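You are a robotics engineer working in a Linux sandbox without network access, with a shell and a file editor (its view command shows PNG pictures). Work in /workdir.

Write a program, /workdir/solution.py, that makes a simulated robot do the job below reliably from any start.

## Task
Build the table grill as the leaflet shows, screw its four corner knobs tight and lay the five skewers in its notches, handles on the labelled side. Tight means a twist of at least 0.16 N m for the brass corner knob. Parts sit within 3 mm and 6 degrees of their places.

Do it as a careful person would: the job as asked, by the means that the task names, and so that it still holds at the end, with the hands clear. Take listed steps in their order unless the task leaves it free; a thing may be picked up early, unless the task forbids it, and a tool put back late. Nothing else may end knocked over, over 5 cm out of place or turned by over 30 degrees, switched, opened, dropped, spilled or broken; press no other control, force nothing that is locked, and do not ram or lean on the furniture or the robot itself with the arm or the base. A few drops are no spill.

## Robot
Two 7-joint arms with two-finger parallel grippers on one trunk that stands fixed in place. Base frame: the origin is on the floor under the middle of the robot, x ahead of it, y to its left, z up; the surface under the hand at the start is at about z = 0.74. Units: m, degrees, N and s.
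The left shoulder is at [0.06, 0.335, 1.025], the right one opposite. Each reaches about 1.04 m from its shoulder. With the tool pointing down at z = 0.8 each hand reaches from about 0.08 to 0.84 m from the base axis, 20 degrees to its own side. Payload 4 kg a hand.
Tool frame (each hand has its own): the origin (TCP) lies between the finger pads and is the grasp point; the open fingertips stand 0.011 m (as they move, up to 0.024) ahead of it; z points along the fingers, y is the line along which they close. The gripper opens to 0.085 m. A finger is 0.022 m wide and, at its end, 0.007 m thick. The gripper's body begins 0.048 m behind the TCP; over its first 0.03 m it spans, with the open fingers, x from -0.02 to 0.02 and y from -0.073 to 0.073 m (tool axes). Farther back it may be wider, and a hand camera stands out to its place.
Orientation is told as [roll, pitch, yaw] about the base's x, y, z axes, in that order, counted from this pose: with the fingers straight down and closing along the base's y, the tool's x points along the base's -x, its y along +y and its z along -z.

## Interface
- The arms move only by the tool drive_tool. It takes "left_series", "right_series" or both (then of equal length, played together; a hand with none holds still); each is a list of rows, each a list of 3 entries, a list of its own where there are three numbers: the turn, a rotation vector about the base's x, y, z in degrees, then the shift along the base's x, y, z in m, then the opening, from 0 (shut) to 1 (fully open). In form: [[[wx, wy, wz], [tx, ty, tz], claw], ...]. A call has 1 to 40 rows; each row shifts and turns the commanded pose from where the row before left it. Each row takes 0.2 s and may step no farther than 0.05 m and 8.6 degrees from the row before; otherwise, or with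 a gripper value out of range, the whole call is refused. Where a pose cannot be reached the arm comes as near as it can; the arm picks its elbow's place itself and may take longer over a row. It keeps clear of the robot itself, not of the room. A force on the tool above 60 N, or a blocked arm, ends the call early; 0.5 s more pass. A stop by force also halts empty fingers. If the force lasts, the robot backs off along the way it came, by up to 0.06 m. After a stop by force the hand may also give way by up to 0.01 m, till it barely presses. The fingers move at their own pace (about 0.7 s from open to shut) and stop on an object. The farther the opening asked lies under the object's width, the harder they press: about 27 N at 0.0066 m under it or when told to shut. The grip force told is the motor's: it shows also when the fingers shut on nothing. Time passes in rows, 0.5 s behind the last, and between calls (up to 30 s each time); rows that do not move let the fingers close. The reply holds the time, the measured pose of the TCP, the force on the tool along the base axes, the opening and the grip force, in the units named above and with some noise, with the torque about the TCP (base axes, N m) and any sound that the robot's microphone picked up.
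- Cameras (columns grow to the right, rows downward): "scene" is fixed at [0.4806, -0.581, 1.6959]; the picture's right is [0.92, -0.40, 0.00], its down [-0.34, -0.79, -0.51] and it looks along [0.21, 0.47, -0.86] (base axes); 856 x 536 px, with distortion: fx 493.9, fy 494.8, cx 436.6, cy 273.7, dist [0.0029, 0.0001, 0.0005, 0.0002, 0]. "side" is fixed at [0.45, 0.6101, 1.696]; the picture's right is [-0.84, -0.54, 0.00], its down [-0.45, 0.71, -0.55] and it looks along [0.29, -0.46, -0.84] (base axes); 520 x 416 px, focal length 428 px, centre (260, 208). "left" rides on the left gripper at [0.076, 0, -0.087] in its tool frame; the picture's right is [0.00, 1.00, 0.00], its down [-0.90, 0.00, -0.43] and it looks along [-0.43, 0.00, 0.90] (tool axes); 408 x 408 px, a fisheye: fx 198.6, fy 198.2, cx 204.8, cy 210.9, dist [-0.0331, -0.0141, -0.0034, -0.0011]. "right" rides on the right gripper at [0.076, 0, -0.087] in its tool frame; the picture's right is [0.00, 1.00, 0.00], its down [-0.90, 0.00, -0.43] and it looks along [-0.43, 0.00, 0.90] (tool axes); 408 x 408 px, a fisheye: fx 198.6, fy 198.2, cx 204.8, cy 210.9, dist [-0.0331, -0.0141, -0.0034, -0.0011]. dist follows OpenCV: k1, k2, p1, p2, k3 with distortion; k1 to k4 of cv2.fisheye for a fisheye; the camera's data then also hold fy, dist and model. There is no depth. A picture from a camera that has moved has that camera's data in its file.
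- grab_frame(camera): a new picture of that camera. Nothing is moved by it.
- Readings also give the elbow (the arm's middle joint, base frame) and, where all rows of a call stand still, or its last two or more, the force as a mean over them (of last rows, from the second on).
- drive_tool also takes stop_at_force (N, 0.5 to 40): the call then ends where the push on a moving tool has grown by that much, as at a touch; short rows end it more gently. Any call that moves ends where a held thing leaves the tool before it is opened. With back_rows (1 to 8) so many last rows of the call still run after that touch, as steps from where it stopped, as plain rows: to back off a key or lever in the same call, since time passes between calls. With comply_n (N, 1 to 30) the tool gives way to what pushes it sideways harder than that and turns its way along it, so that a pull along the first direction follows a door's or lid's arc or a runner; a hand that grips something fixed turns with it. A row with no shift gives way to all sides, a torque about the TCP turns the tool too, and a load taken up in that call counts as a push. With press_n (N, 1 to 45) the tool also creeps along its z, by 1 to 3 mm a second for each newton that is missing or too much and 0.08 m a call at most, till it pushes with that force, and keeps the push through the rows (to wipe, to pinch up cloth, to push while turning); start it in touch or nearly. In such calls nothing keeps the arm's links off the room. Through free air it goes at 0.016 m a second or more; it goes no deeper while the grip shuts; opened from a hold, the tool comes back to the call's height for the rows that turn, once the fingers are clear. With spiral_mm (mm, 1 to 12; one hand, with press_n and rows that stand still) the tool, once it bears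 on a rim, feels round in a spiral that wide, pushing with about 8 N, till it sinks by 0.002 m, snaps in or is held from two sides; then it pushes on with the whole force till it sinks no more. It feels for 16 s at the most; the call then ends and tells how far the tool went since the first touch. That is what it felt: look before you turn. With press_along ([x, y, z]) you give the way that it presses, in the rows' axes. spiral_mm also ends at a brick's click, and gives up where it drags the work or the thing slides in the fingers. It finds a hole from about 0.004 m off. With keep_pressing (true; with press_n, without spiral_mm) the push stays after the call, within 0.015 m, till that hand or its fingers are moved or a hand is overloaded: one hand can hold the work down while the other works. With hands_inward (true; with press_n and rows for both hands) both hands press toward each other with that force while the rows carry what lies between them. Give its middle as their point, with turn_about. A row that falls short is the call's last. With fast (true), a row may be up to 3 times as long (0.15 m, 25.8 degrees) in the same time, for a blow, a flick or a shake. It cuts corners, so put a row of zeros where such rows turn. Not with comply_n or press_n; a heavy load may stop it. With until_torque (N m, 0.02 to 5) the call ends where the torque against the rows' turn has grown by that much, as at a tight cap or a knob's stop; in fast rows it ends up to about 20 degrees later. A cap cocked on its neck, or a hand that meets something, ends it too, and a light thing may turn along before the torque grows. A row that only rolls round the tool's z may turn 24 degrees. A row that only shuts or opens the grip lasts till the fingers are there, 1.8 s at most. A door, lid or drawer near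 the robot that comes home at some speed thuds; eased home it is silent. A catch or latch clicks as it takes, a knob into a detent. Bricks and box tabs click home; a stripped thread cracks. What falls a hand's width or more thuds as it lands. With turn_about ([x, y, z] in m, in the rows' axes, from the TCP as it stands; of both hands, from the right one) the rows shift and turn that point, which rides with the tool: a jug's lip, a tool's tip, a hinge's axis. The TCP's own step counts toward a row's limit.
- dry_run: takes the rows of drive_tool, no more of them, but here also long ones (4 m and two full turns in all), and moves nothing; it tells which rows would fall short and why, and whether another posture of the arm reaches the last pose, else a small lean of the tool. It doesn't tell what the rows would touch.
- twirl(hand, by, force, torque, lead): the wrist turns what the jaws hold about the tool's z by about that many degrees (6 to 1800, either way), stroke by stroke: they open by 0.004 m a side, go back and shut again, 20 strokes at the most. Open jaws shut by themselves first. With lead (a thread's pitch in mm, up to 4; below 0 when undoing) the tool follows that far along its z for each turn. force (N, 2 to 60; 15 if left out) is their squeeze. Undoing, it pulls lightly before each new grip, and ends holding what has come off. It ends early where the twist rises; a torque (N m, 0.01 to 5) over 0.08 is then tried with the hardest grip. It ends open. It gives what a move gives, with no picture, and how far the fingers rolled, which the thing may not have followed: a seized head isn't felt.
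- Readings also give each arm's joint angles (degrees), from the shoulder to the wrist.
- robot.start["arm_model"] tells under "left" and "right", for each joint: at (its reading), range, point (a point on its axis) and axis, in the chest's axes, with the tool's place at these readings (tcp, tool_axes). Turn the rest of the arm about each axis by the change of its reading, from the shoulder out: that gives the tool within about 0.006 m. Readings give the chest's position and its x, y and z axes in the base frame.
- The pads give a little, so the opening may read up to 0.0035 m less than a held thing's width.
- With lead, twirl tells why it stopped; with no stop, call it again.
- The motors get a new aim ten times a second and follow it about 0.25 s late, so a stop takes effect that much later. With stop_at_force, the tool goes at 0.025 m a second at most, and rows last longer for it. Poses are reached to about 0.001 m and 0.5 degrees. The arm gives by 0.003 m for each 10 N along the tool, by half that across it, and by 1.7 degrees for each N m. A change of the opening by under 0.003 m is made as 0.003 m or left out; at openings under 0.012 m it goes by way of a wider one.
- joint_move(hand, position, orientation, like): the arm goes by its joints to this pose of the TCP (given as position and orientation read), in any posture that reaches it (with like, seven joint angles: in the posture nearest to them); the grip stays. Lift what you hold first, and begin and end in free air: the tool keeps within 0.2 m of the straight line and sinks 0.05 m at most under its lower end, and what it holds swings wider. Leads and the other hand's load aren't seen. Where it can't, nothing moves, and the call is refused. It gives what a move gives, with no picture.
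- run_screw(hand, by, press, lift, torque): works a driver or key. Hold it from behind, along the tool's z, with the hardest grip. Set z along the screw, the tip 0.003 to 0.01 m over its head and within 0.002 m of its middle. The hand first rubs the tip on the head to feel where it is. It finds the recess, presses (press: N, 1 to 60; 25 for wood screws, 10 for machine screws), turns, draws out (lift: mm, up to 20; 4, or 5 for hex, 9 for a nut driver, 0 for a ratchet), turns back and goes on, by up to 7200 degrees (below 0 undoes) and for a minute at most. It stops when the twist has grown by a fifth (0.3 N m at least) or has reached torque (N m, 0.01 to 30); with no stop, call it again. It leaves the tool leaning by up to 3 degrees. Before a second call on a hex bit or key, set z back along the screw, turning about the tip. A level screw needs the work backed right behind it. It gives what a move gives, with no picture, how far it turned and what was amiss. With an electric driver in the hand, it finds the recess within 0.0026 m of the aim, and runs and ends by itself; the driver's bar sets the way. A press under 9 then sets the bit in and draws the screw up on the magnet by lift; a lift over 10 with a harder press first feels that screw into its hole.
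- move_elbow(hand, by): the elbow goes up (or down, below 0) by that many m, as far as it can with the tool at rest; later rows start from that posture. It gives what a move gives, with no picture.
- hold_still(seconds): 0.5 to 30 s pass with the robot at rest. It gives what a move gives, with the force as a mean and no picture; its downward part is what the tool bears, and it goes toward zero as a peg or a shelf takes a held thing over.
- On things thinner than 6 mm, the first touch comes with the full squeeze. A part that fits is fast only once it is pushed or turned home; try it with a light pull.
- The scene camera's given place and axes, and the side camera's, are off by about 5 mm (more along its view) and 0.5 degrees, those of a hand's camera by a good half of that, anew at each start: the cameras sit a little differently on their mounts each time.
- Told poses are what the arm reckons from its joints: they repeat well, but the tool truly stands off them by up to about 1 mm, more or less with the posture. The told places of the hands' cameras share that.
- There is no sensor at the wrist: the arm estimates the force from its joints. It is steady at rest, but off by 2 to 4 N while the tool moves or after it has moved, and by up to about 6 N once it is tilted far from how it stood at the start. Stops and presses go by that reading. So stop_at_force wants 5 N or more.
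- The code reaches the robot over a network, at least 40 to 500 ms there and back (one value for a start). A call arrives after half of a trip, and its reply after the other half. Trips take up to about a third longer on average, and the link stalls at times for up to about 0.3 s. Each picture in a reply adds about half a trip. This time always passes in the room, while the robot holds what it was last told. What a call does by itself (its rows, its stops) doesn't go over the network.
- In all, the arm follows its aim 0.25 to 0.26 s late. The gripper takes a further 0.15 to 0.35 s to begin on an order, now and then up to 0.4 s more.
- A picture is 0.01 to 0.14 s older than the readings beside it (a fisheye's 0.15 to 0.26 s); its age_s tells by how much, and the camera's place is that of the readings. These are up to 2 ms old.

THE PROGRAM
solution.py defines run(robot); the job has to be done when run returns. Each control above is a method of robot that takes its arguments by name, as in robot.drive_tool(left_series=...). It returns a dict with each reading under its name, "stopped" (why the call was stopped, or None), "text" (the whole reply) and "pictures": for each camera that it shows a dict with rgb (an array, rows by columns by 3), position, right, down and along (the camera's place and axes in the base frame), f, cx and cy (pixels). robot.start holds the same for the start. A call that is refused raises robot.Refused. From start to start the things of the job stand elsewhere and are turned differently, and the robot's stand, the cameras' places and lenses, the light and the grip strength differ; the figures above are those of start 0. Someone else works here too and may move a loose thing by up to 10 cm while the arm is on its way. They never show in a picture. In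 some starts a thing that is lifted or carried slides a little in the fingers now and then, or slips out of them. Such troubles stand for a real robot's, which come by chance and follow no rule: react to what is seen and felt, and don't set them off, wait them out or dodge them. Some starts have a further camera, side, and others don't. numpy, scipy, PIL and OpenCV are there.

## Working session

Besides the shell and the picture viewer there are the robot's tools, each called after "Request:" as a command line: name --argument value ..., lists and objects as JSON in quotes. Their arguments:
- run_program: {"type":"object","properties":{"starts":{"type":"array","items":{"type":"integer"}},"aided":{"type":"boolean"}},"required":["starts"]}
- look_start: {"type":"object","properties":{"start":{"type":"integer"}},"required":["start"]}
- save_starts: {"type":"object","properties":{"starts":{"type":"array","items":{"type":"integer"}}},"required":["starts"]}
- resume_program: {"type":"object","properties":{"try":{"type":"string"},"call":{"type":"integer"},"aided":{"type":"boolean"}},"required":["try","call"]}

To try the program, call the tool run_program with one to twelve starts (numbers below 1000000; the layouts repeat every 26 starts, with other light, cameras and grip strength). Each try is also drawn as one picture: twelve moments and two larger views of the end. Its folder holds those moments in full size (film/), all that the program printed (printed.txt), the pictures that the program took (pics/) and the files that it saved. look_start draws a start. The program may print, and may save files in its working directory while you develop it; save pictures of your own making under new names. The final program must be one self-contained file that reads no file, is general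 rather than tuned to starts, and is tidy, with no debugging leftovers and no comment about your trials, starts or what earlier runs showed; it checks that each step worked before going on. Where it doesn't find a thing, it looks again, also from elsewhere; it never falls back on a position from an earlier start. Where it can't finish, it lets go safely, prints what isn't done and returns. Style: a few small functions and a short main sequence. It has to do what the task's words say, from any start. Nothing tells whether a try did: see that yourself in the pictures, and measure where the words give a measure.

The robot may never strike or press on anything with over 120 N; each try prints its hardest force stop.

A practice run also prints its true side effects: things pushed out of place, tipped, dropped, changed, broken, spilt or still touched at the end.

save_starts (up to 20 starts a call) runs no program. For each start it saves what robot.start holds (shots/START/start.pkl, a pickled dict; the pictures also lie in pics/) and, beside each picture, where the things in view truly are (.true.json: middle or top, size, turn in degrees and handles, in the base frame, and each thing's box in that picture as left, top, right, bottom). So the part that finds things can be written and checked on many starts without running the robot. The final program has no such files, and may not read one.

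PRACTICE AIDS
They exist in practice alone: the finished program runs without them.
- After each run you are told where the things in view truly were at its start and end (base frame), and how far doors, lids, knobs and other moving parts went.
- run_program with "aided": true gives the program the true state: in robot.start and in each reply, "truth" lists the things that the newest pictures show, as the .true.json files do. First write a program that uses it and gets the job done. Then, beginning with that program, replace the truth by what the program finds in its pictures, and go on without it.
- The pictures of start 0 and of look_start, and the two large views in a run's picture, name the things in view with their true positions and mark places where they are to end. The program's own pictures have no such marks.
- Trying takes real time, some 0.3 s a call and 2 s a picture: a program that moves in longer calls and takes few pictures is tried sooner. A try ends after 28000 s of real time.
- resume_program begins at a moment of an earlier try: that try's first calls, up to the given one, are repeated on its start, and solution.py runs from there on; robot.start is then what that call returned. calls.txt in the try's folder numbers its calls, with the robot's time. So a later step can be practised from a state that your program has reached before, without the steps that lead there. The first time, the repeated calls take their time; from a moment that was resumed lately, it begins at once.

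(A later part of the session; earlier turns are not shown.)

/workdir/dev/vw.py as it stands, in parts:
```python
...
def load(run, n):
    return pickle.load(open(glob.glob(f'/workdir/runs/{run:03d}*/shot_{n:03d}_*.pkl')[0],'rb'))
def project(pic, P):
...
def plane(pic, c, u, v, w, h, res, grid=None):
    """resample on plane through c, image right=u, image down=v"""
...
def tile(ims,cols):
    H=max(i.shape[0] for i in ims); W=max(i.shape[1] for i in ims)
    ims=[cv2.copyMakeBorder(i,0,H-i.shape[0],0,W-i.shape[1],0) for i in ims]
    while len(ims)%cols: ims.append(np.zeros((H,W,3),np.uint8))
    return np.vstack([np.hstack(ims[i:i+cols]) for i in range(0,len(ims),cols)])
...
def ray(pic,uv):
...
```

Request:
run_program --starts '[9]'

```text
start 9: the program ran to its end; ended at 90 s after 55 calls; force stops 1, the hardest at 60 N; side effects: none; picture: runs/007_start9/film.png
truly, at the start (base frame, m): notched grill wall middle [0.67, 0.245, 0.778], turned 0.0 degrees; grill end wall middle [0.541, 0.115, 0.778], turned -90.0 degrees; cast charcoal grate middle [0.549, 0.471, 0.754], turned -169.0 degrees; notched grill wall middle [0.67, 0.297, 0.778], turned 0.0 degrees; grill end wall middle [0.541, -0.045, 0.778], turned -90.0 degrees; cast charcoal grate middle [0.845, 0.469, 0.754], turned 131.0 degrees; dark-handled skewer middle [0.7, -0.177, 0.76], turned -90.0 degrees; dark-handled skewer middle [0.7, -0.221, 0.76], turned -90.0 degrees; dark-handled skewer middle [0.754, -0.134, 0.745], turned -90.0 degrees; dark-handled skewer middle [0.779, -0.301, 0.761], turned -74.0 degrees; dark-handled skewer middle [0.705, -0.433, 0.745], turned -65.0 degrees; brass corner knob middle [0.601, 0.13, 0.752], turned 168.0 degrees; brass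 corner knob middle [0.509, -0.202, 0.752], turned 27.0 degrees; brass corner knob middle [0.523, -0.345, 0.752], turned -53.0 degrees; brass corner knob middle [0.538, -0.42, 0.752], turned -179.0 degrees; table grill pan middle [0.705, 0.035, 0.801], turned -90.0 degrees
truly, at the end (base frame, m): notched grill wall middle [0.67, 0.245, 0.778], turned 0.0 degrees; grill end wall middle [0.541, 0.115, 0.778], turned -90.0 degrees; cast charcoal grate middle [0.549, 0.471, 0.754], turned -169.0 degrees; notched grill wall middle [0.67, 0.297, 0.778], turned 0.0 degrees; grill end wall middle [0.541, -0.045, 0.778], turned -90.0 degrees; cast charcoal grate middle [0.845, 0.469, 0.754], turned 131.0 degrees; dark-handled skewer middle [0.7, -0.177, 0.76], turned -90.0 degrees; dark-handled skewer middle [0.7, -0.221, 0.76], turned -90.0 degrees; dark-handled skewer middle [0.756, -0.152, 0.745], turned -90.0 degrees; dark-handled skewer middle [0.779, -0.301, 0.761], turned -74.0 degrees; dark-handled skewer middle [0.705, -0.433, 0.745], turned -65.0 degrees; brass corner knob middle [0.579, 0.085, 0.752], turned -167.0 degrees; brass corner knob middle [0.509, -0.202, 0.752], turned 27.0 degrees; brass corner knob middle [0.523, -0.345, 0.752], turned -53.0 degrees; brass corner knob middle [0.538, -0.42, 0.752], turned -179.0 degrees; table grill pan middle [0.681, 0.002, 0.801], turned -75.0 degrees
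 -0.4, 0.1] [-0.9, 1.8, 0.7] [-0.16, -0.14, 0.07]
[ 0.6014 -0.199   0.9498] [0.0, -0.4, 0.1] [-0.9, 1.9, 0.8] [-0.19, -0.16, 0.07]
[ 0.6007 -0.1985  0.9497] [0.0, -0.4, 0.6] [-0.6, 1.3, 0.6] [-0.11, -0.13, 0.07]
[ 0.6014 -0.1977  0.9498] [0.0, -0.4, 0.6] [-0.2, 0.8, 0.6] [-0.12, -0.05, 0.02]
[ 0.6015 -0.1978  0.9498] [0.0, -0.4, 0.6] [-0.3, 0.7, 0.6] [-0.1, -0.06, 0.01]
[ 0.6015 -0.1978  0.9498] [0.0, -0.4, 0.6]
[ 0.6015 -0.1978  0.9498] [0.0, -0.4, 0.6]
[ 0.6015 -0.1978  0.9498] [0.0, -0.4, 0.6]
p1 [ 0.6   -0.046  0.873] [ 0.6011 -0.0454  0.8734] [0.0, -0.1, -89.8] [-0.7, -0.1, 0.0]
p2 [ 0.68  -0.046  0.873] [ 0.6809 -0.0457  0.8733] [0.0, -0.1, -89.8] [0.1, -0.3, -0.8]
p3 [ 0.604 -0.06   0.873] [ 0.605  -0.0599  0.874 ] [-0.1, -0.1, -179.8] [-0.4, 0.1, -0.1]
p4 [ 0.6   -0.084  0.873] [ 0.6019 -0.0836  0.8732] [0.1, -0.4, 90.0] [-0.5, 0.4, -0.6]
short right [ 0.636 -0.06   0.873] [ 0.6379 -0.0597  0.8736]
p5 [ 0.636 -0.06   0.873] [ 0.6379 -0.0597  0.8736] [0.0, -0.2, 0.4] [-0.6, -0.4, -0.3]
STOP stopped in row 6 (right hand): the force on the tool passed its limit at 60 N (the readings are from after the stop); the commanded pose is now the measured one []
short right [ 0.676 -0.22   0.783] [ 0.6567 -0.1149  0.8451]
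s1 [ 0.676 -0.22   0.783] [ 0.6567 -0.1149  0.8451] [2.4, -0.8, 2.7] [-0.8, 5.8, 0.4]
short right [ 0.80117239 -0.22        0.84424027] [ 0.8025 -0.223   0.8441]
s2 [ 0.8012 -0.22    0.8442] [ 0.8025 -0.223   0.8441] [0.1, -20.0, -0.4] [-1.7, 2.2, 0.0]
s3 [ 0.7951 -0.2654  0.8442] [ 0.7965 -0.2664  0.8447] [0.0, -20.1, 19.7] [-1.6, 1.6, -0.6]
short right [0.5, -0.2, 0.95] [ 0.501  -0.2036  0.9499]
STOP None ["right hand out of reach, approached as far as the arm can: row 8 (row 8: the arm would meet the robot's body; short by 0.011 m and 4.0 degrees)"]
short right [0.43, 0.035, 0.92] [ 0.4537 -0.0427  0.9301]
STOP None ["right hand out of reach, approached as far as the arm can: row 2 (row 2: the arm would meet the robot's body; short by 0.029 m and 6.0 degrees)"]
short right [0.5, 0.035, 0.85] [ 0.4654 -0.0227  0.9092]
STOP None ["right hand out of reach, approached as far as the arm can: row 1 (row 1: the arm would meet the robot's body; short by 0.034 m and 6.0 degrees)"]
short right [0.5, -0.11, 0.85] [ 0.4663 -0.0244  0.908 ]
STOP None ["right hand out of reach, approached as far as the arm can: row 1 (row 1: the arm would meet the robot's body; short by 0.033 m and 5.0 degrees)"]
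short right [0.5, -0.15, 0.86] [ 0.4671 -0.0265  0.9068]
```

```bash
cd /workdir; head -22 runs/007_start9/printed.txt | cut -c1-200; python3 dev/vw.py 7 2,3,4,6,7,9 1.6 3 tmp/v.png
```

```text
a [ 0.9277 -0.14    0.9617] [ 0.928  -0.1408  0.9621] [-0.4, -70.1, 0.1] [-3.3, 2.2, 0.6]
b [ 0.9877 -0.14    0.9117] [ 0.988  -0.1397  0.9126] [-0.1, -70.0, -0.1] [-3.2, 2.7, 1.0]
c [ 1.0127 -0.125   0.8867] [ 1.0122 -0.1248  0.8869] [-0.3, -70.0, 0.1] [-3.3, 1.8, 3.8]
d [ 1.0127 -0.12    0.8767] [ 1.0128 -0.1197  0.8775] [-0.2, -70.1, 0.0] [-3.8, 2.1, 4.1]
e [ 1.0127 -0.12    0.9117] [ 1.0128 -0.1199  0.912 ] [-0.2, -70.0, -0.1] [-3.0, 2.2, 0.6]
STOP None ['right hand out of reach, approached as far as the arm can: row 4 (row 4: joint 4 at its end (1 is at the shoulder); short by 0.024 m and 3.0 degrees)']
short right [ 1.02311309e+00 -5.51111818e-05  8.82354405e-01] [ 1.0177 -0.047   0.8936]
f [ 1.0231e+00 -1.0000e-04  8.8240e-01] [ 1.0177 -0.047   0.8936] [-0.6, -61.0, 6.6] [-3.3, 2.5, -0.9]
STOP None ['right hand out of reach, approached as far as the arm can: row 1 (row 1: joint 4 at its end (1 is at the shoulder); short by 0.028 m and 3.0 degrees)']
short right [ 1.02311309e+00 -5.51111818e-05  8.57354405e-01] [ 1.0174 -0.0453  0.8924]
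g [ 1.0231e+00 -1.0000e-04  8.5740e-01] [ 1.0174 -0.0453  0.8924] [-0.5, -60.9, 7.0] [-3.3, 1.9, -0.2]
h [ 9.631e-01 -1.000e-04  9.624e-01] [9.626e-01 1.000e-04 9.624e-01] [-0.2, -55.1, 10.0] [-1.5, 1.4, -0.6]
STOP None ['right hand out of reach, approached as far as the arm can: row 3 (row 3: joint 4 at its end (1 is at the shoulder); short by 0.005 m and 1.0 degrees)']
short right [1.02398937 0.09382796 1.02089311] [0.9962 0.0525 0.995 ]
i [1.024  0.0938 1.0209] [0.9962 0.0525 0.995 ] [1.8, -66.2, 16.6] [-2.7, 1.8, 0.3]
[ 0.6005 -0.2     0.9497] [0.0, -0.4, 0.1] [-0.4, 2.5, 0.8] [-0.3, -0.06, 0.08]
[ 0.6013 -0.199   0.9498] [0.0, -0.4, 0.1] [-0.9, 1.8, 0.7] [-0.16, -0.14, 0.07]
[ 0.6014 -0.199   0.9498] [0.0, -0.4, 0.1] [-0.9, 1.9, 0.8] [-0.19, -0.16, 0.07]
[ 0.6007 -0.1985  0.9497] [0.0, -0.4, 0.6] [-0.6, 1.3, 0.6] [-0.11, -0.13, 0.07]
[ 0.6014 -0.1977  0.9498] [0.0, -0.4, 0.6] [-0.2, 0.8, 0.6] [-0.12, -0.05, 0.02]
[ 0.6015 -0.1978  0.9498] [0.0, -0.4, 0.6] [-0.3, 0.7, 0.6] [-0.1, -0.06, 0.01]
[ 0.6015 -0.1978  0.9498] [0.0, -0.4, 0.6]
```

View /workdir/tmp/v.png

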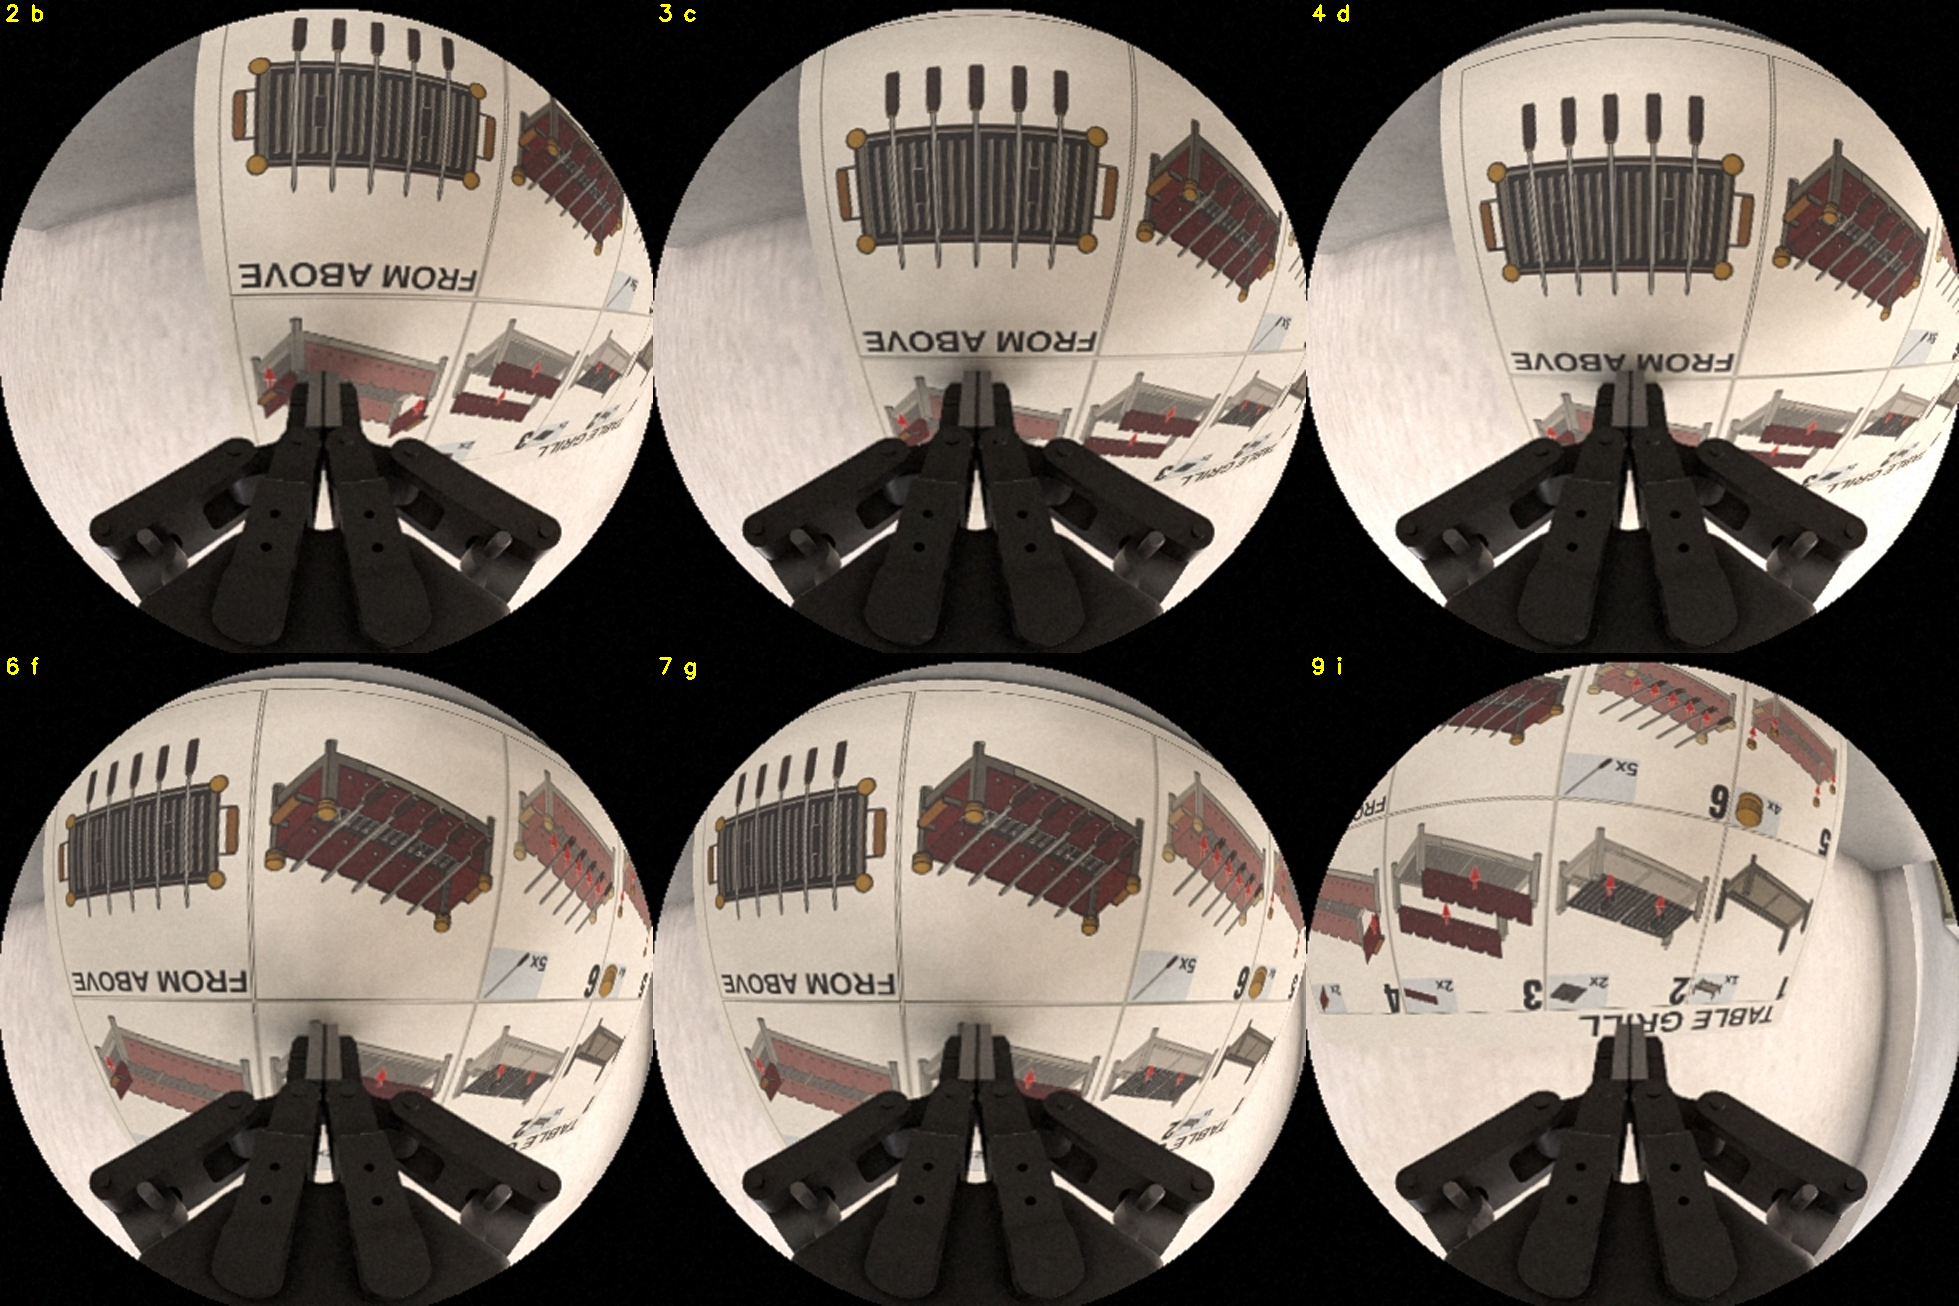

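```bash
cd /workdir; cat > tmp/a.py <<'E'
import sys; sys.path.insert(0,'dev')
from vw import *
outs=[]
for n in (3,4):
    pic=load(7,n)[2]
    im=pic['rgb'].astype(float)
    y=(im[...,0]-im[...,2])/(im.sum(2)+1)
    m=((y>0.2)&(im[...,1]>0.62*im[...,0])&(im[...,0]>90)).astype(np.uint8)
    k,l,st,c=cv2.connectedComponentsWithStats(m)
    pts=[c[i] for i in range(1,k) if st[i,4]>60 and c[i][0]<290 and c[i][1]<200]
    print(pts,[st[i,4] for i in range(1,k) if st[i,4]>60 and c[i][0]<290 and c[i][1]<200])
    pts=sorted(pts,key=lambda p:(p[1]>130,p[0]))
    M=np.array([pic['right'],pic['down'],pic['along']])
    q=ray(pic,np.array(pts))@M.T; q=q[:,:2]/q[:,2:]
    # pan coords (u right in leaflet, v up)
    W=np.float32([[0.13,-0.065],[-0.13,-0.065],[0.13,0.065],[-0.13,0.065]])
    H=cv2.getPerspectiveTransform(W,q.astype(np.float32))
    res=0.00025
    u,v=np.meshgrid(np.arange(-700,700)*res,-np.arange(-440,680)*res)
    p=np.stack([u,v,np.ones_like(u)],-1)@H.T; p/=p[...,2:]
    mp=project(pic,p@M+pic['position']).astype(np.float32)
    o=cv2.remap(np.ascontiguousarray(pic['rgb'][:,:,::-1]),mp[...,0],mp[...,1],cv2.INTER_CUBIC)
    outs.append(o.astype(float))
    g=o.astype(float).mean(2)
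    for k in range(-2,3):
        col=g[:,700+int(round(k*0.044/res))-2:700+int(round(k*0.044/res))+3].mean(1)
        colh=g[:,700+int(round(k*0.044/res))-20:700+int(round(k*0.044/res))+21].mean(1)
        d=np.gradient(colh)
        e=np.argmax(d[950:1110])+950; s=np.argmin(d[740:850])+740
        print(k,'handle end',-(e-440)*res,'handle start',-(s-440)*res)
o=np.mean(outs,0).astype(np.uint8)
for k in range(-17,18):
    for l in range(-17,12):
        cv2.circle(o,(700+k*40,440-l*40),1,(0,255,0) if k==0 or l==0 else (255,255,0),-1)
cv2.imwrite('tmp/v.png',o)
E
python3 tmp/a.py
```

```text
[array([126.33333333,  86.05376344]), array([276.82474227,  84.90721649]), array([284.93283582, 120.32089552]), array([118.60377358, 120.94339623]), array([132.71428571, 152.14285714]), array([270.85555556, 151.71111111])] [np.int32(93), np.int32(97), np.int32(134), np.int32(106), np.int32(84), np.int32(90)]Traceback (most recent call last):
  File "/workdir/tmp/a.py", line 17, in <module>
    H=cv2.getPerspectiveTransform(W,q.astype(np.float32))
cv2.error: OpenCV(4.12.0) /io/opencv/modules/imgproc/src/imgwarp.cpp:3565: error: (-215:Assertion failed) src.checkVector(2, CV_32F) == 4 && dst.checkVector(2, CV_32F) == 4 in function 'getPerspectiveTransform'
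```

View /workdir/tmp/v.png

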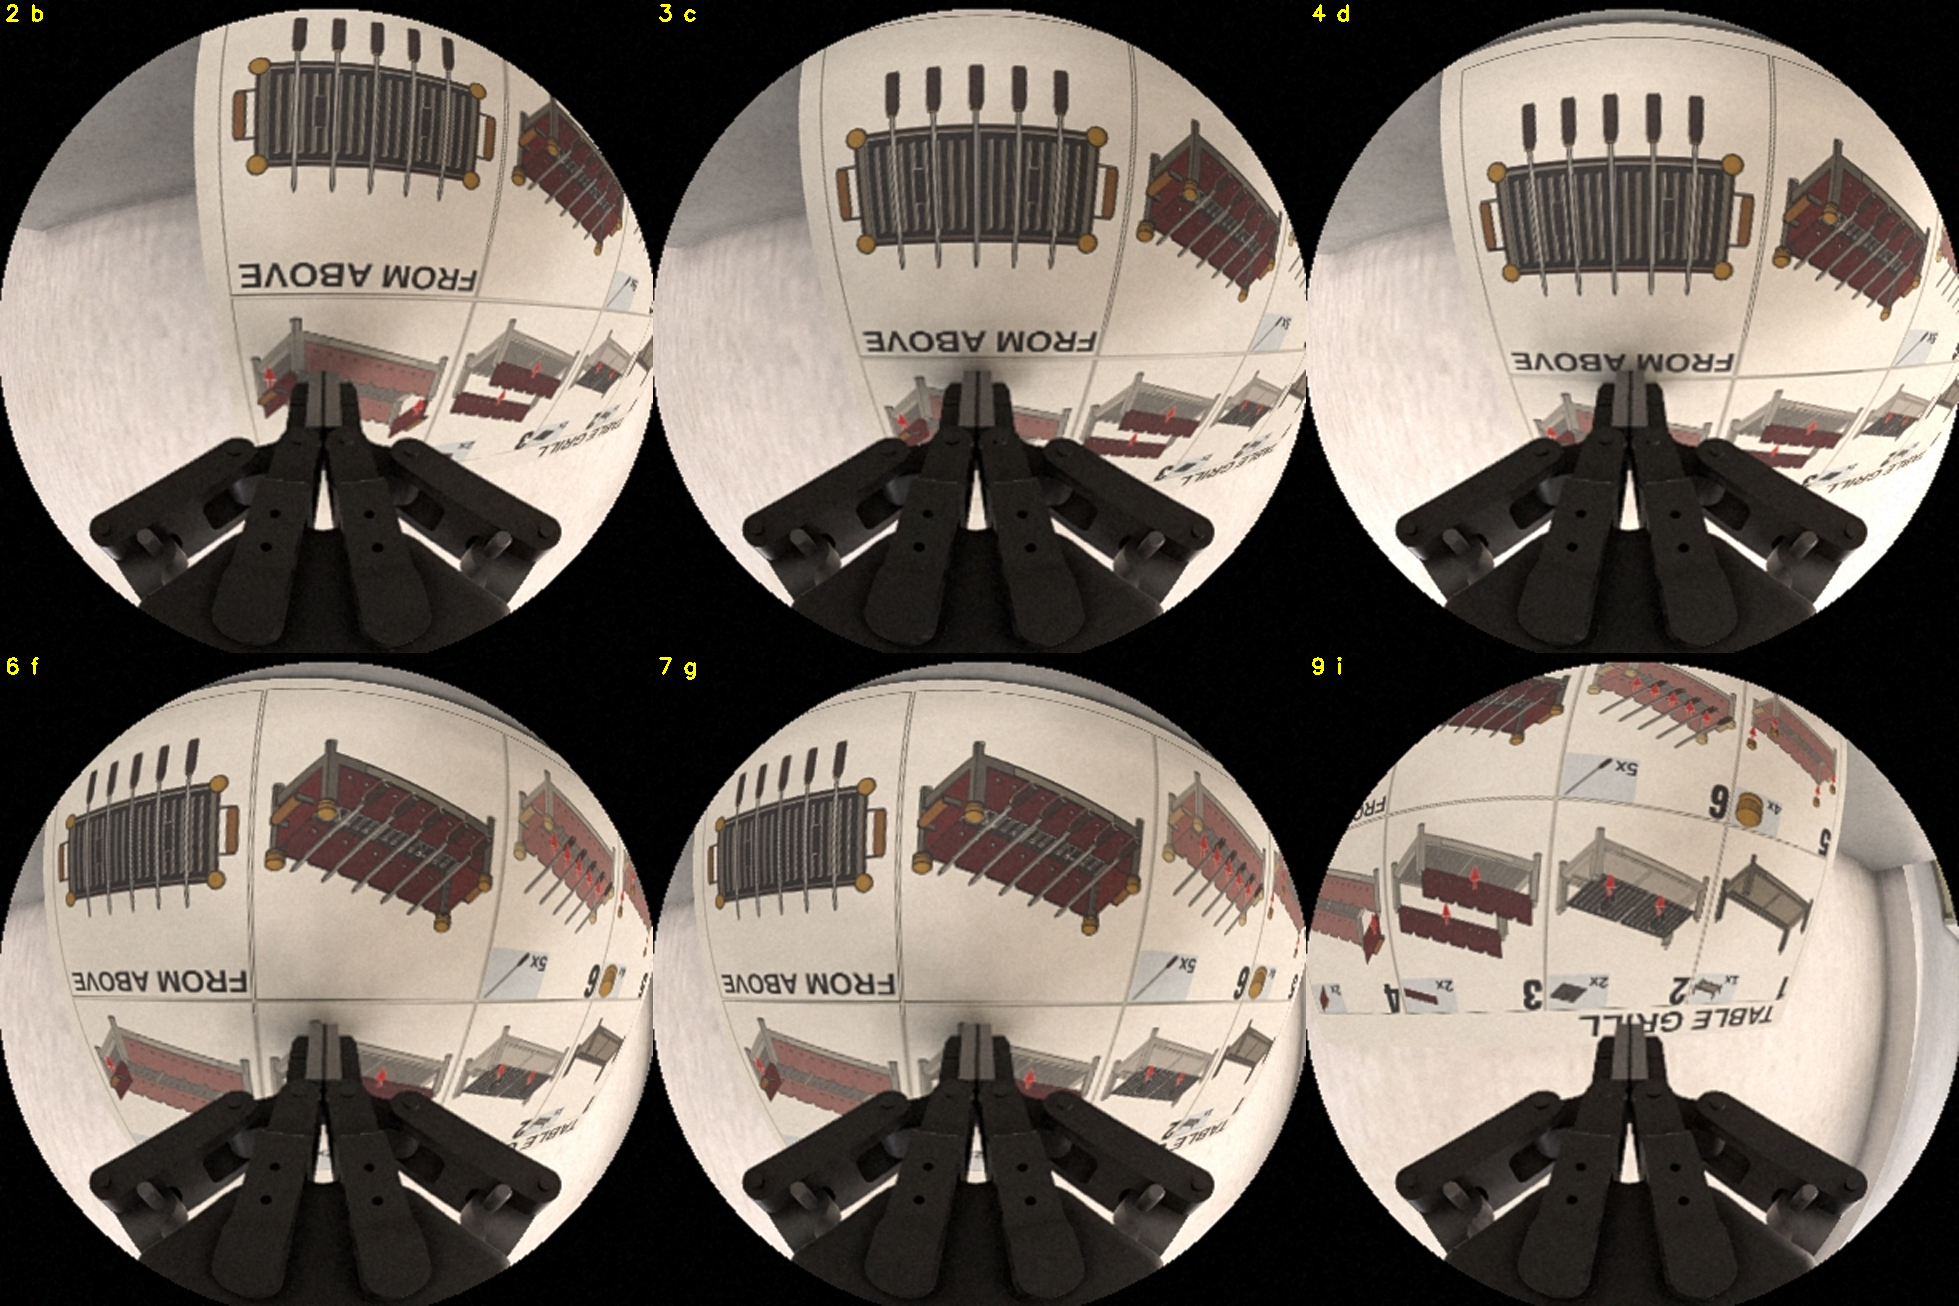

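```bash
cd /workdir; sed -i 's/    pts=sorted(pts,key=lambda p:(p\[1\]>130,p\[0\]))/    pts=sorted(pts,key=lambda p:p[1]); pts=sorted(pts[:2],key=lambda p:p[0])+sorted(pts[-2:],key=lambda p:p[0])/' tmp/a.py; python3 tmp/a.py
```

```text
[array([126.33333333,  86.05376344]), array([276.82474227,  84.90721649]), array([284.93283582, 120.32089552]), array([118.60377358, 120.94339623]), array([132.71428571, 152.14285714]), array([270.85555556, 151.71111111])] [np.int32(93), np.int32(97), np.int32(134), np.int32(106), np.int32(84), np.int32(90)]
-2 handle end -0.14225000000000002 handle start -0.0835
-1 handle end -0.14200000000000002 handle start -0.0835
0 handle end -0.14200000000000002 handle start -0.085
1 handle end -0.14200000000000002 handle start -0.083
2 handle end -0.14175000000000001 handle start -0.083
[array([265.95652174, 102.46956522]), array([118.47727273, 107.07954545]), array([274.23417722, 137.73417722]), array([112.98913043, 141.2173913 ]), array([259.72631579, 169.        ]), array([127.45333333, 170.37333333])] [np.int32(115), np.int32(88), np.int32(158), np.int32(92), np.int32(95), np.int32(75)]
-2 handle end -0.14225000000000002 handle start -0.0835
-1 handle end -0.14175000000000001 handle start -0.08325
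0 handle end -0.14200000000000002 handle start -0.08275
1 handle end -0.14150000000000001 handle start -0.083
2 handle end -0.14150000000000001 handle start -0.083
```

View /workdir/tmp/v.png

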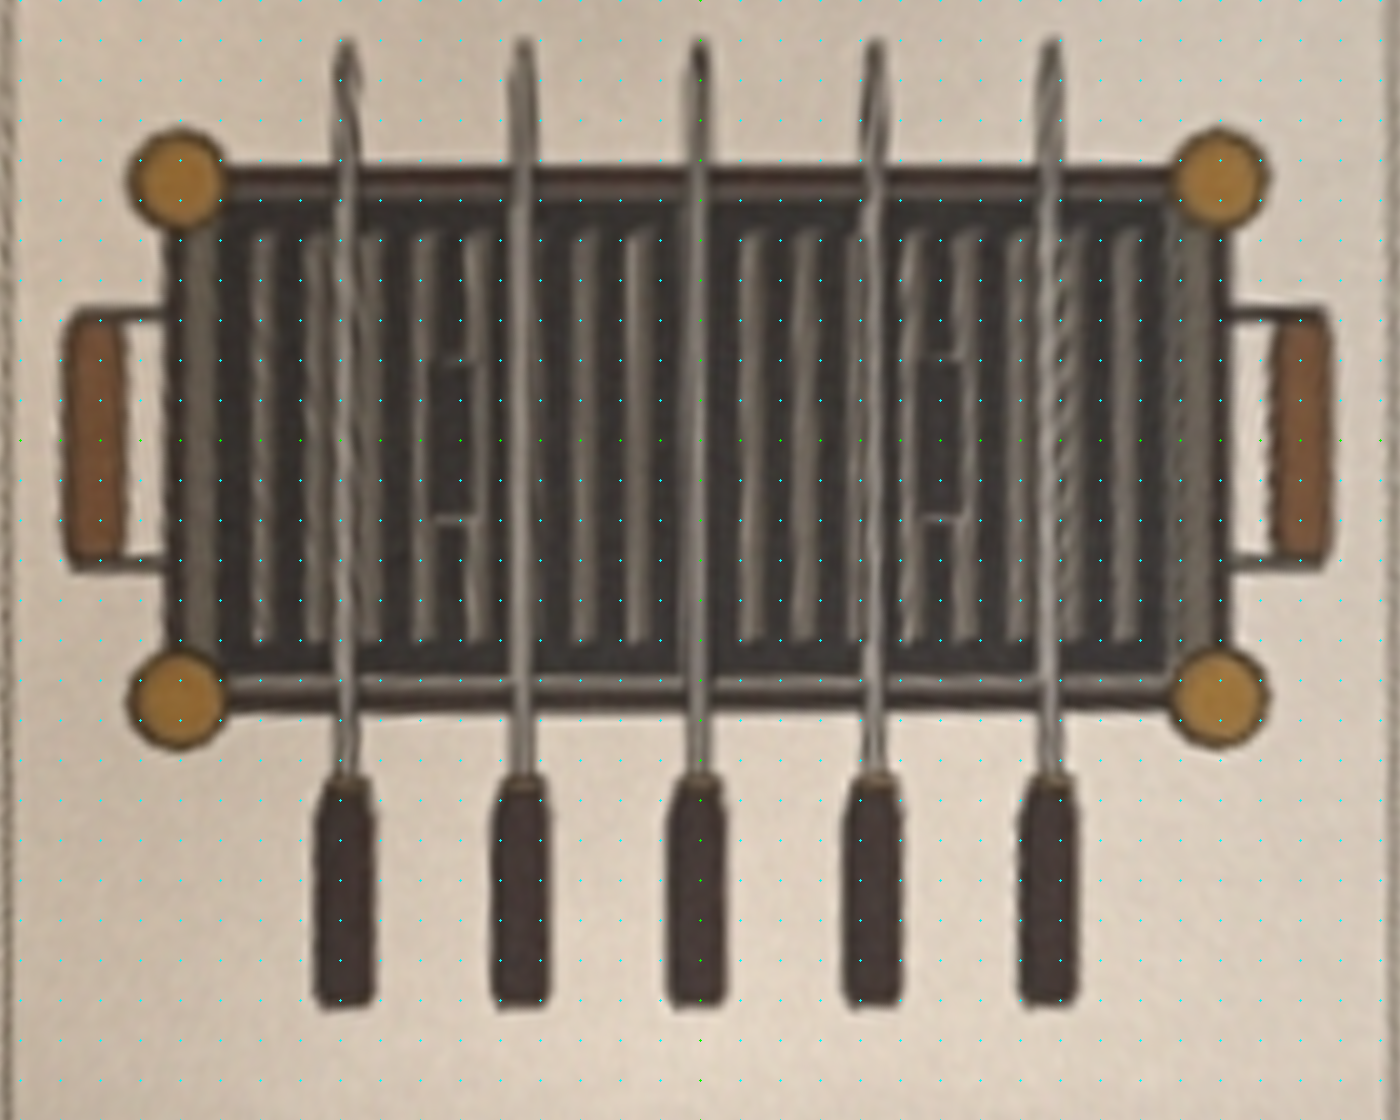

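```bash
cd /workdir
cat > tmp/a.py <<'E'
import sys; sys.path.insert(0,'dev')
from vw import *
ims=[]
for r,n in ((5,12),(7,14),(4,13),(4,11)):
    pic=load(r,n)[2]; print(pic['position'])
    ims.append(plane(pic,(0.6355,-0.075,0.80),(0,-1,0),(0,0,-1),0.12,0.14,0.0002,0.01))
for r,n in ((4,13),(6,5)):
    pic=load(r,n)[2]; print(pic['position'])
pic=load(4,13)[2]
ims[2]=plane(pic,(0.541,0.115,0.78),(0,-1,0),(0,0,-1),0.13,0.14,0.0002,0.01)
pic=load(6,5)[2]
ims.append(plane(pic,(0.56,-0.01,0.78),(1,0,0),(0,0,-1),0.13,0.14,0.0002,0.01))
pic=load(5,24)[2]
ims.append(plane(pic,(0.61,0.297,0.78),(-1,0,0),(0,0,-1),0.14,0.14,0.0002,0.01))
cv2.imwrite('tmp/v.png',tile(ims,3))
E
python3 tmp/a.py
```

```text
[ 0.4645 -0.2707  0.7819]
[ 0.5607 -0.0604  0.9596]
[0.391  0.1145 0.8973]
[ 0.4858 -0.0461  0.9726]
[0.391  0.1145 0.8973]
[ 0.5187 -0.1409  0.8571]
```

View /workdir/tmp/v.png

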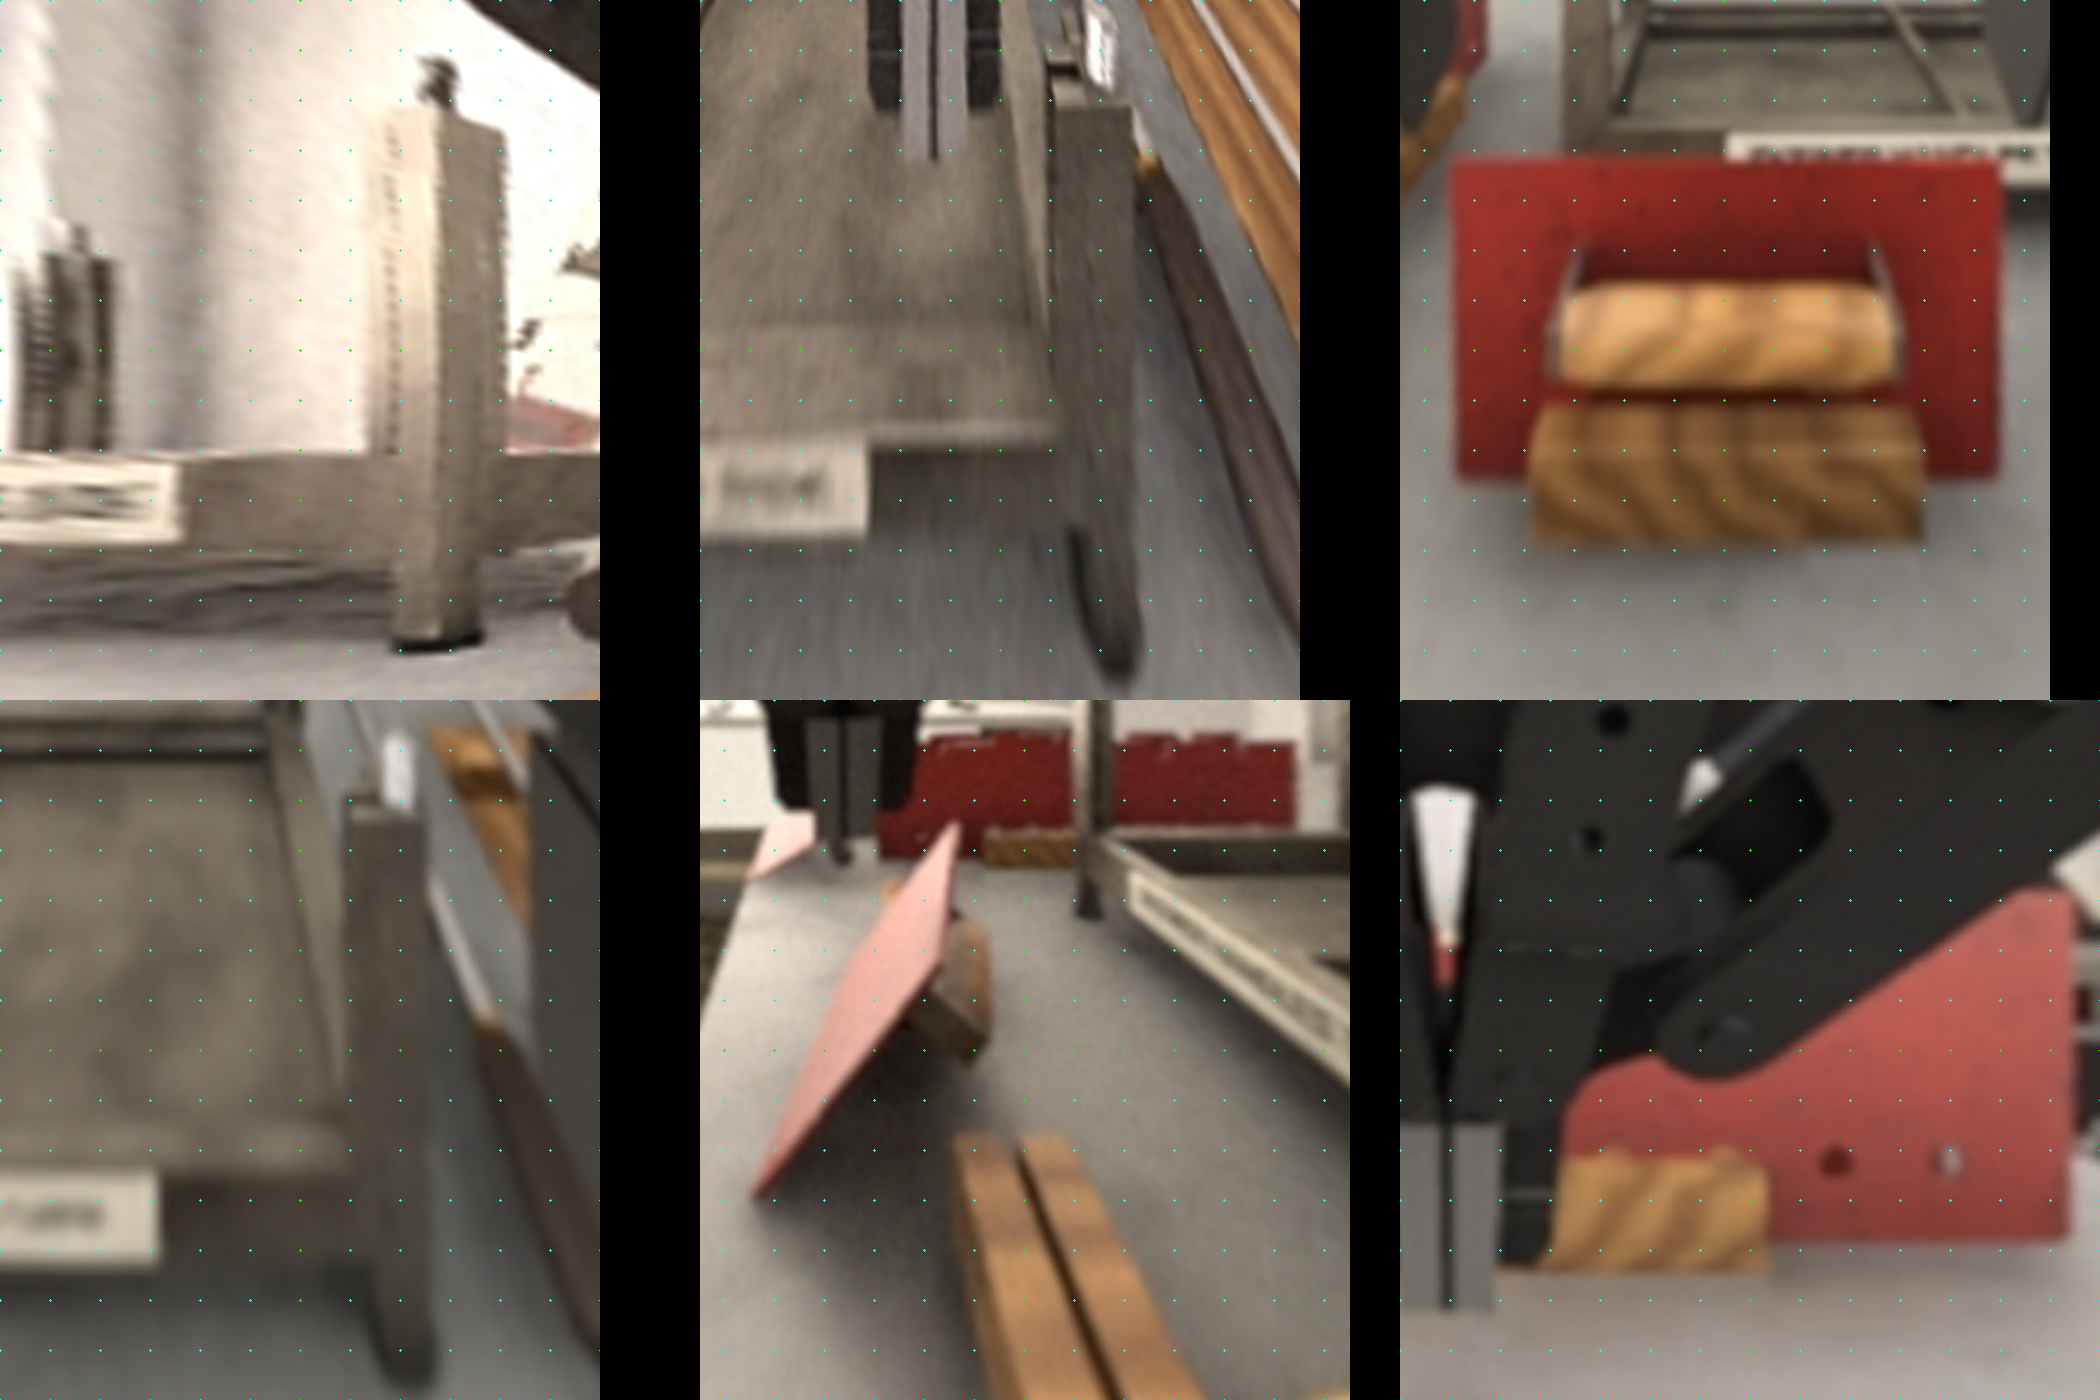

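```bash
cd /workdir; cat > dev/motion.py <<'E'
import numpy as np
import cv2
from scipy.spatial.transform import Rotation

X, Y, Z = np.eye(3)
TOOL_DOWN = np.diag([-1.0, 1.0, -1.0])
OPEN = 0.085


def vec(*values):
    return np.array(values, float)


def unit(v):
    return v / np.linalg.norm(v, axis=-1, keepdims=True)


def turn(axis, degrees):
    return Rotation.from_rotvec(np.asarray(axis, float) * np.radians(degrees)).as_matrix()


def rotvec(R):
    return Rotation.from_matrix(R).as_rotvec(degrees=True)


class Pose:
    """A rigid frame: rotation R and origin p."""

    def __init__(self, p=(0, 0, 0), R=np.eye(3)):
        self.p, self.R = np.array(p, float), np.array(R, float)

    def __matmul__(self, other):
        if isinstance(other, Pose):
            return Pose(self.p + self.R @ other.p, self.R @ other.R)
        return np.asarray(other, float) @ self.R.T + self.p

    def __add__(self, shift):
        return Pose(self.p + shift, self.R)

    def inv(self):
        return Pose(-self.R.T @ self.p, self.R.T)

    def turned(self, axis, degrees, about=None):
        about = self.p if about is None else about
        Q = turn(axis, degrees)
        return Pose(about + Q @ (self.p - about), Q @ self.R)

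    def at_height(self, z):
        return Pose((self.p[0], self.p[1], z), self.R)


def tool(p, yaw=0.0, lean=0.0, toward=0.0):
    """Tool pose with the fingers leaning by `lean` degrees to the compass direction `toward`."""
    return Pose(p, turn(turn(Z, toward) @ -Y, lean) @ turn(Z, yaw) @ TOOL_DOWN)


def swing_twist(R):
    """Split a tool rotation into a lean from straight down (rotation vector) and a yaw."""
    axis = np.cross(-Z, R[:, 2])
    lean = np.degrees(np.arctan2(np.linalg.norm(axis), -R[2, 2]))
    swing = axis / (np.linalg.norm(axis) + 1e-12) * lean
    flat = turn(-swing, 1) @ R @ TOOL_DOWN
    return swing, np.degrees(np.arctan2(flat[1, 0], flat[0, 0]))


class Arm:
    def __init__(self, rig, name):
        self.rig, self.name = rig, name
        self.side = 1 if name == "left" else -1
        self.shoulder = vec(0.06, 0.335 * self.side, 1.025)
        self.claw = 1.0

    def read(self, key):
        return self.rig.state[f"{self.name}_{key}"]

    @property
    def pose(self):
        R = Rotation.from_euler("xyz", self.read("orientation"), degrees=True).as_matrix()
        return Pose(self.read("position"), R @ TOOL_DOWN)

    @property
    def gap(self):
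        return self.read("finger_gap")

    def roll_of(self, pose):
        """The yaw of a pose, unwrapped so that it does not cross the wrist's end stop."""
        yaw = swing_twist(pose.R)[1]
        wrist = pose.p - 0.3094 * pose.R[:, 2] - self.shoulder
        seam = np.degrees(np.arctan2(wrist[1], wrist[0])) - 0 * self.side
        return seam + self.side * ((self.side * (yaw - seam)) % 360)

    def path(self, start, end, step, spin, first_yaw=None):
        (s0, y0), (s1, y1) = swing_twist(start.R), swing_twist(end.R)
        if np.linalg.norm(rotvec(end.R @ start.R.T)) < 45:
            y1 = y0 + (y1 - y0 + 180) % 360 - 180
        else:
            y0 = self.side * (180 - self.read("joint angles")[6]) + (y0 - self.side * (180 - self.read("joint angles")[6]) + 180) % 360 - 180
            y1 = self.roll_of(end)
        angle = np.linalg.norm(s1 - s0) + abs(y1 - y0)
        n = int(max(1, np.ceil(np.linalg.norm(end.p - start.p) / step), np.ceil(angle / spin)))
        return [Pose(start.p + t * (end.p - start.p), turn(s0 + t * (s1 - s0), 1) @ turn(Z, y0 + t * (y1 - y0)) @ TOOL_DOWN)
                for t in np.arange(1, n + 1) / n]

    def rows(self, poses):
        chain = [self.pose] + list(poses)
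        return [[rotvec(b.R @ a.R.T).tolist(), (b.p - a.p).tolist(), self.claw] for a, b in zip(chain, chain[1:])]

    def follow(self, poses, **options):
        return self.rig.drive({self: self.rows(poses)}, **options)

    def move(self, *targets, step=0.045, spin=8.0, **options):
        poses = [self.pose]
        for target in targets:
            poses += self.path(poses[-1], target, step, spin)
        return self.follow(poses[1:], **options)

    def grip(self, width):
        self.claw = float(np.clip(width / OPEN, 0, 1))
        return self.rig.drive({self: [[[0, 0, 0], [0, 0, 0], self.claw]]})

    def error(self, target):
        return (target.p - self.pose.p) * 1000, rotvec(target.R @ self.pose.R.T)


class Rig:
    def __init__(self, robot):
        self.robot, self.state = robot, dict(robot.start)
        self.left, self.right = Arm(self, "left"), Arm(self, "right")
        self.count = 0

    def call(self, name, **arguments):
        reply = getattr(self.robot, name)(**arguments)
        self.state.update(reply)
        return reply

    def drive(self, rows, **options):
        for i in range(0, max(map(len, rows.values())), 40):
            reply = self.call("drive_tool", **{f"{arm.name}_series": r[i:i + 40] for arm, r in rows.items()}, **options)
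            if reply["stopped"] or "out of reach" in reply["text"]:
                print("STOP", reply["stopped"], [l for l in reply["text"].split("\n") if "reach" in l])
                return False
        return True

    def shot(self, camera, tag=""):
        import pickle
        pic = self.call("grab_frame", camera=camera)["pictures"][camera]
        self.count += 1
        pickle.dump((tag, camera, pic, {k: v for k, v in self.state.items() if k not in ("pictures", "arm_model")}), open("shot_%03d_%s.pkl" % (self.count, tag), "wb"))
        return pic

    def truth(self, name):
        return [(t["centre"], t["yaw"], t["tilt"]) for t in self.state.get("truth", []) if name in t["name"]]

np.set_printoptions(precision=4, suppress=True, linewidth=200)
E
cat > dev/e5.py <<'E'
def run(robot):
    g=Rig(robot); L,R=g.left,g.right
    def rep(a,t,tag=''):
        e=a.error(t); print(tag,a.name,e[0].round(1),e[1].round(2),a.read('joint angles'),a.read('elbow'),a.read('force'))
    t=tool((0.55,0.3,1.0),150); L.move(t); rep(L,t)
    t=tool((0.55,-0.3,1.0),-150); R.move(t); rep(R,t)
    for k,t in enumerate((tool((0.6,0.1,0.93),90,15,-90),tool((0.53,0.15,0.92),90),tool((0.62,0.2,0.92),180))):
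        L.move(t+0.03*Z); L.move(t,step=0.01); rep(L,t,'a')
        for i in range(5):
            L.move(t); rep(L,t,'fix')
        for i in range(4):
            L.move(t+0.006*Z,t,step=0.003); rep(L,t,'hop')
        for i in range(4):
            t=t+-0.002*Z; L.move(t,step=0.001); rep(L,t,'down')
    px,py=0.755,-0.015
    a=tool((px-0.065+0.003,py+0.127,0.855),90); b=tool((px-0.065+0.003,py-0.127,0.855),-90)
    L.grip(0.04); R.grip(0.04)
    L.move(a+0.05*Z); R.move(b+0.05*Z); rep(L,a); rep(R,b)
    g.shot('left','pre'); g.shot('scene','pre')
E
cat dev/motion.py dev/e5.py > solution.py
```

```text
(no output)
```

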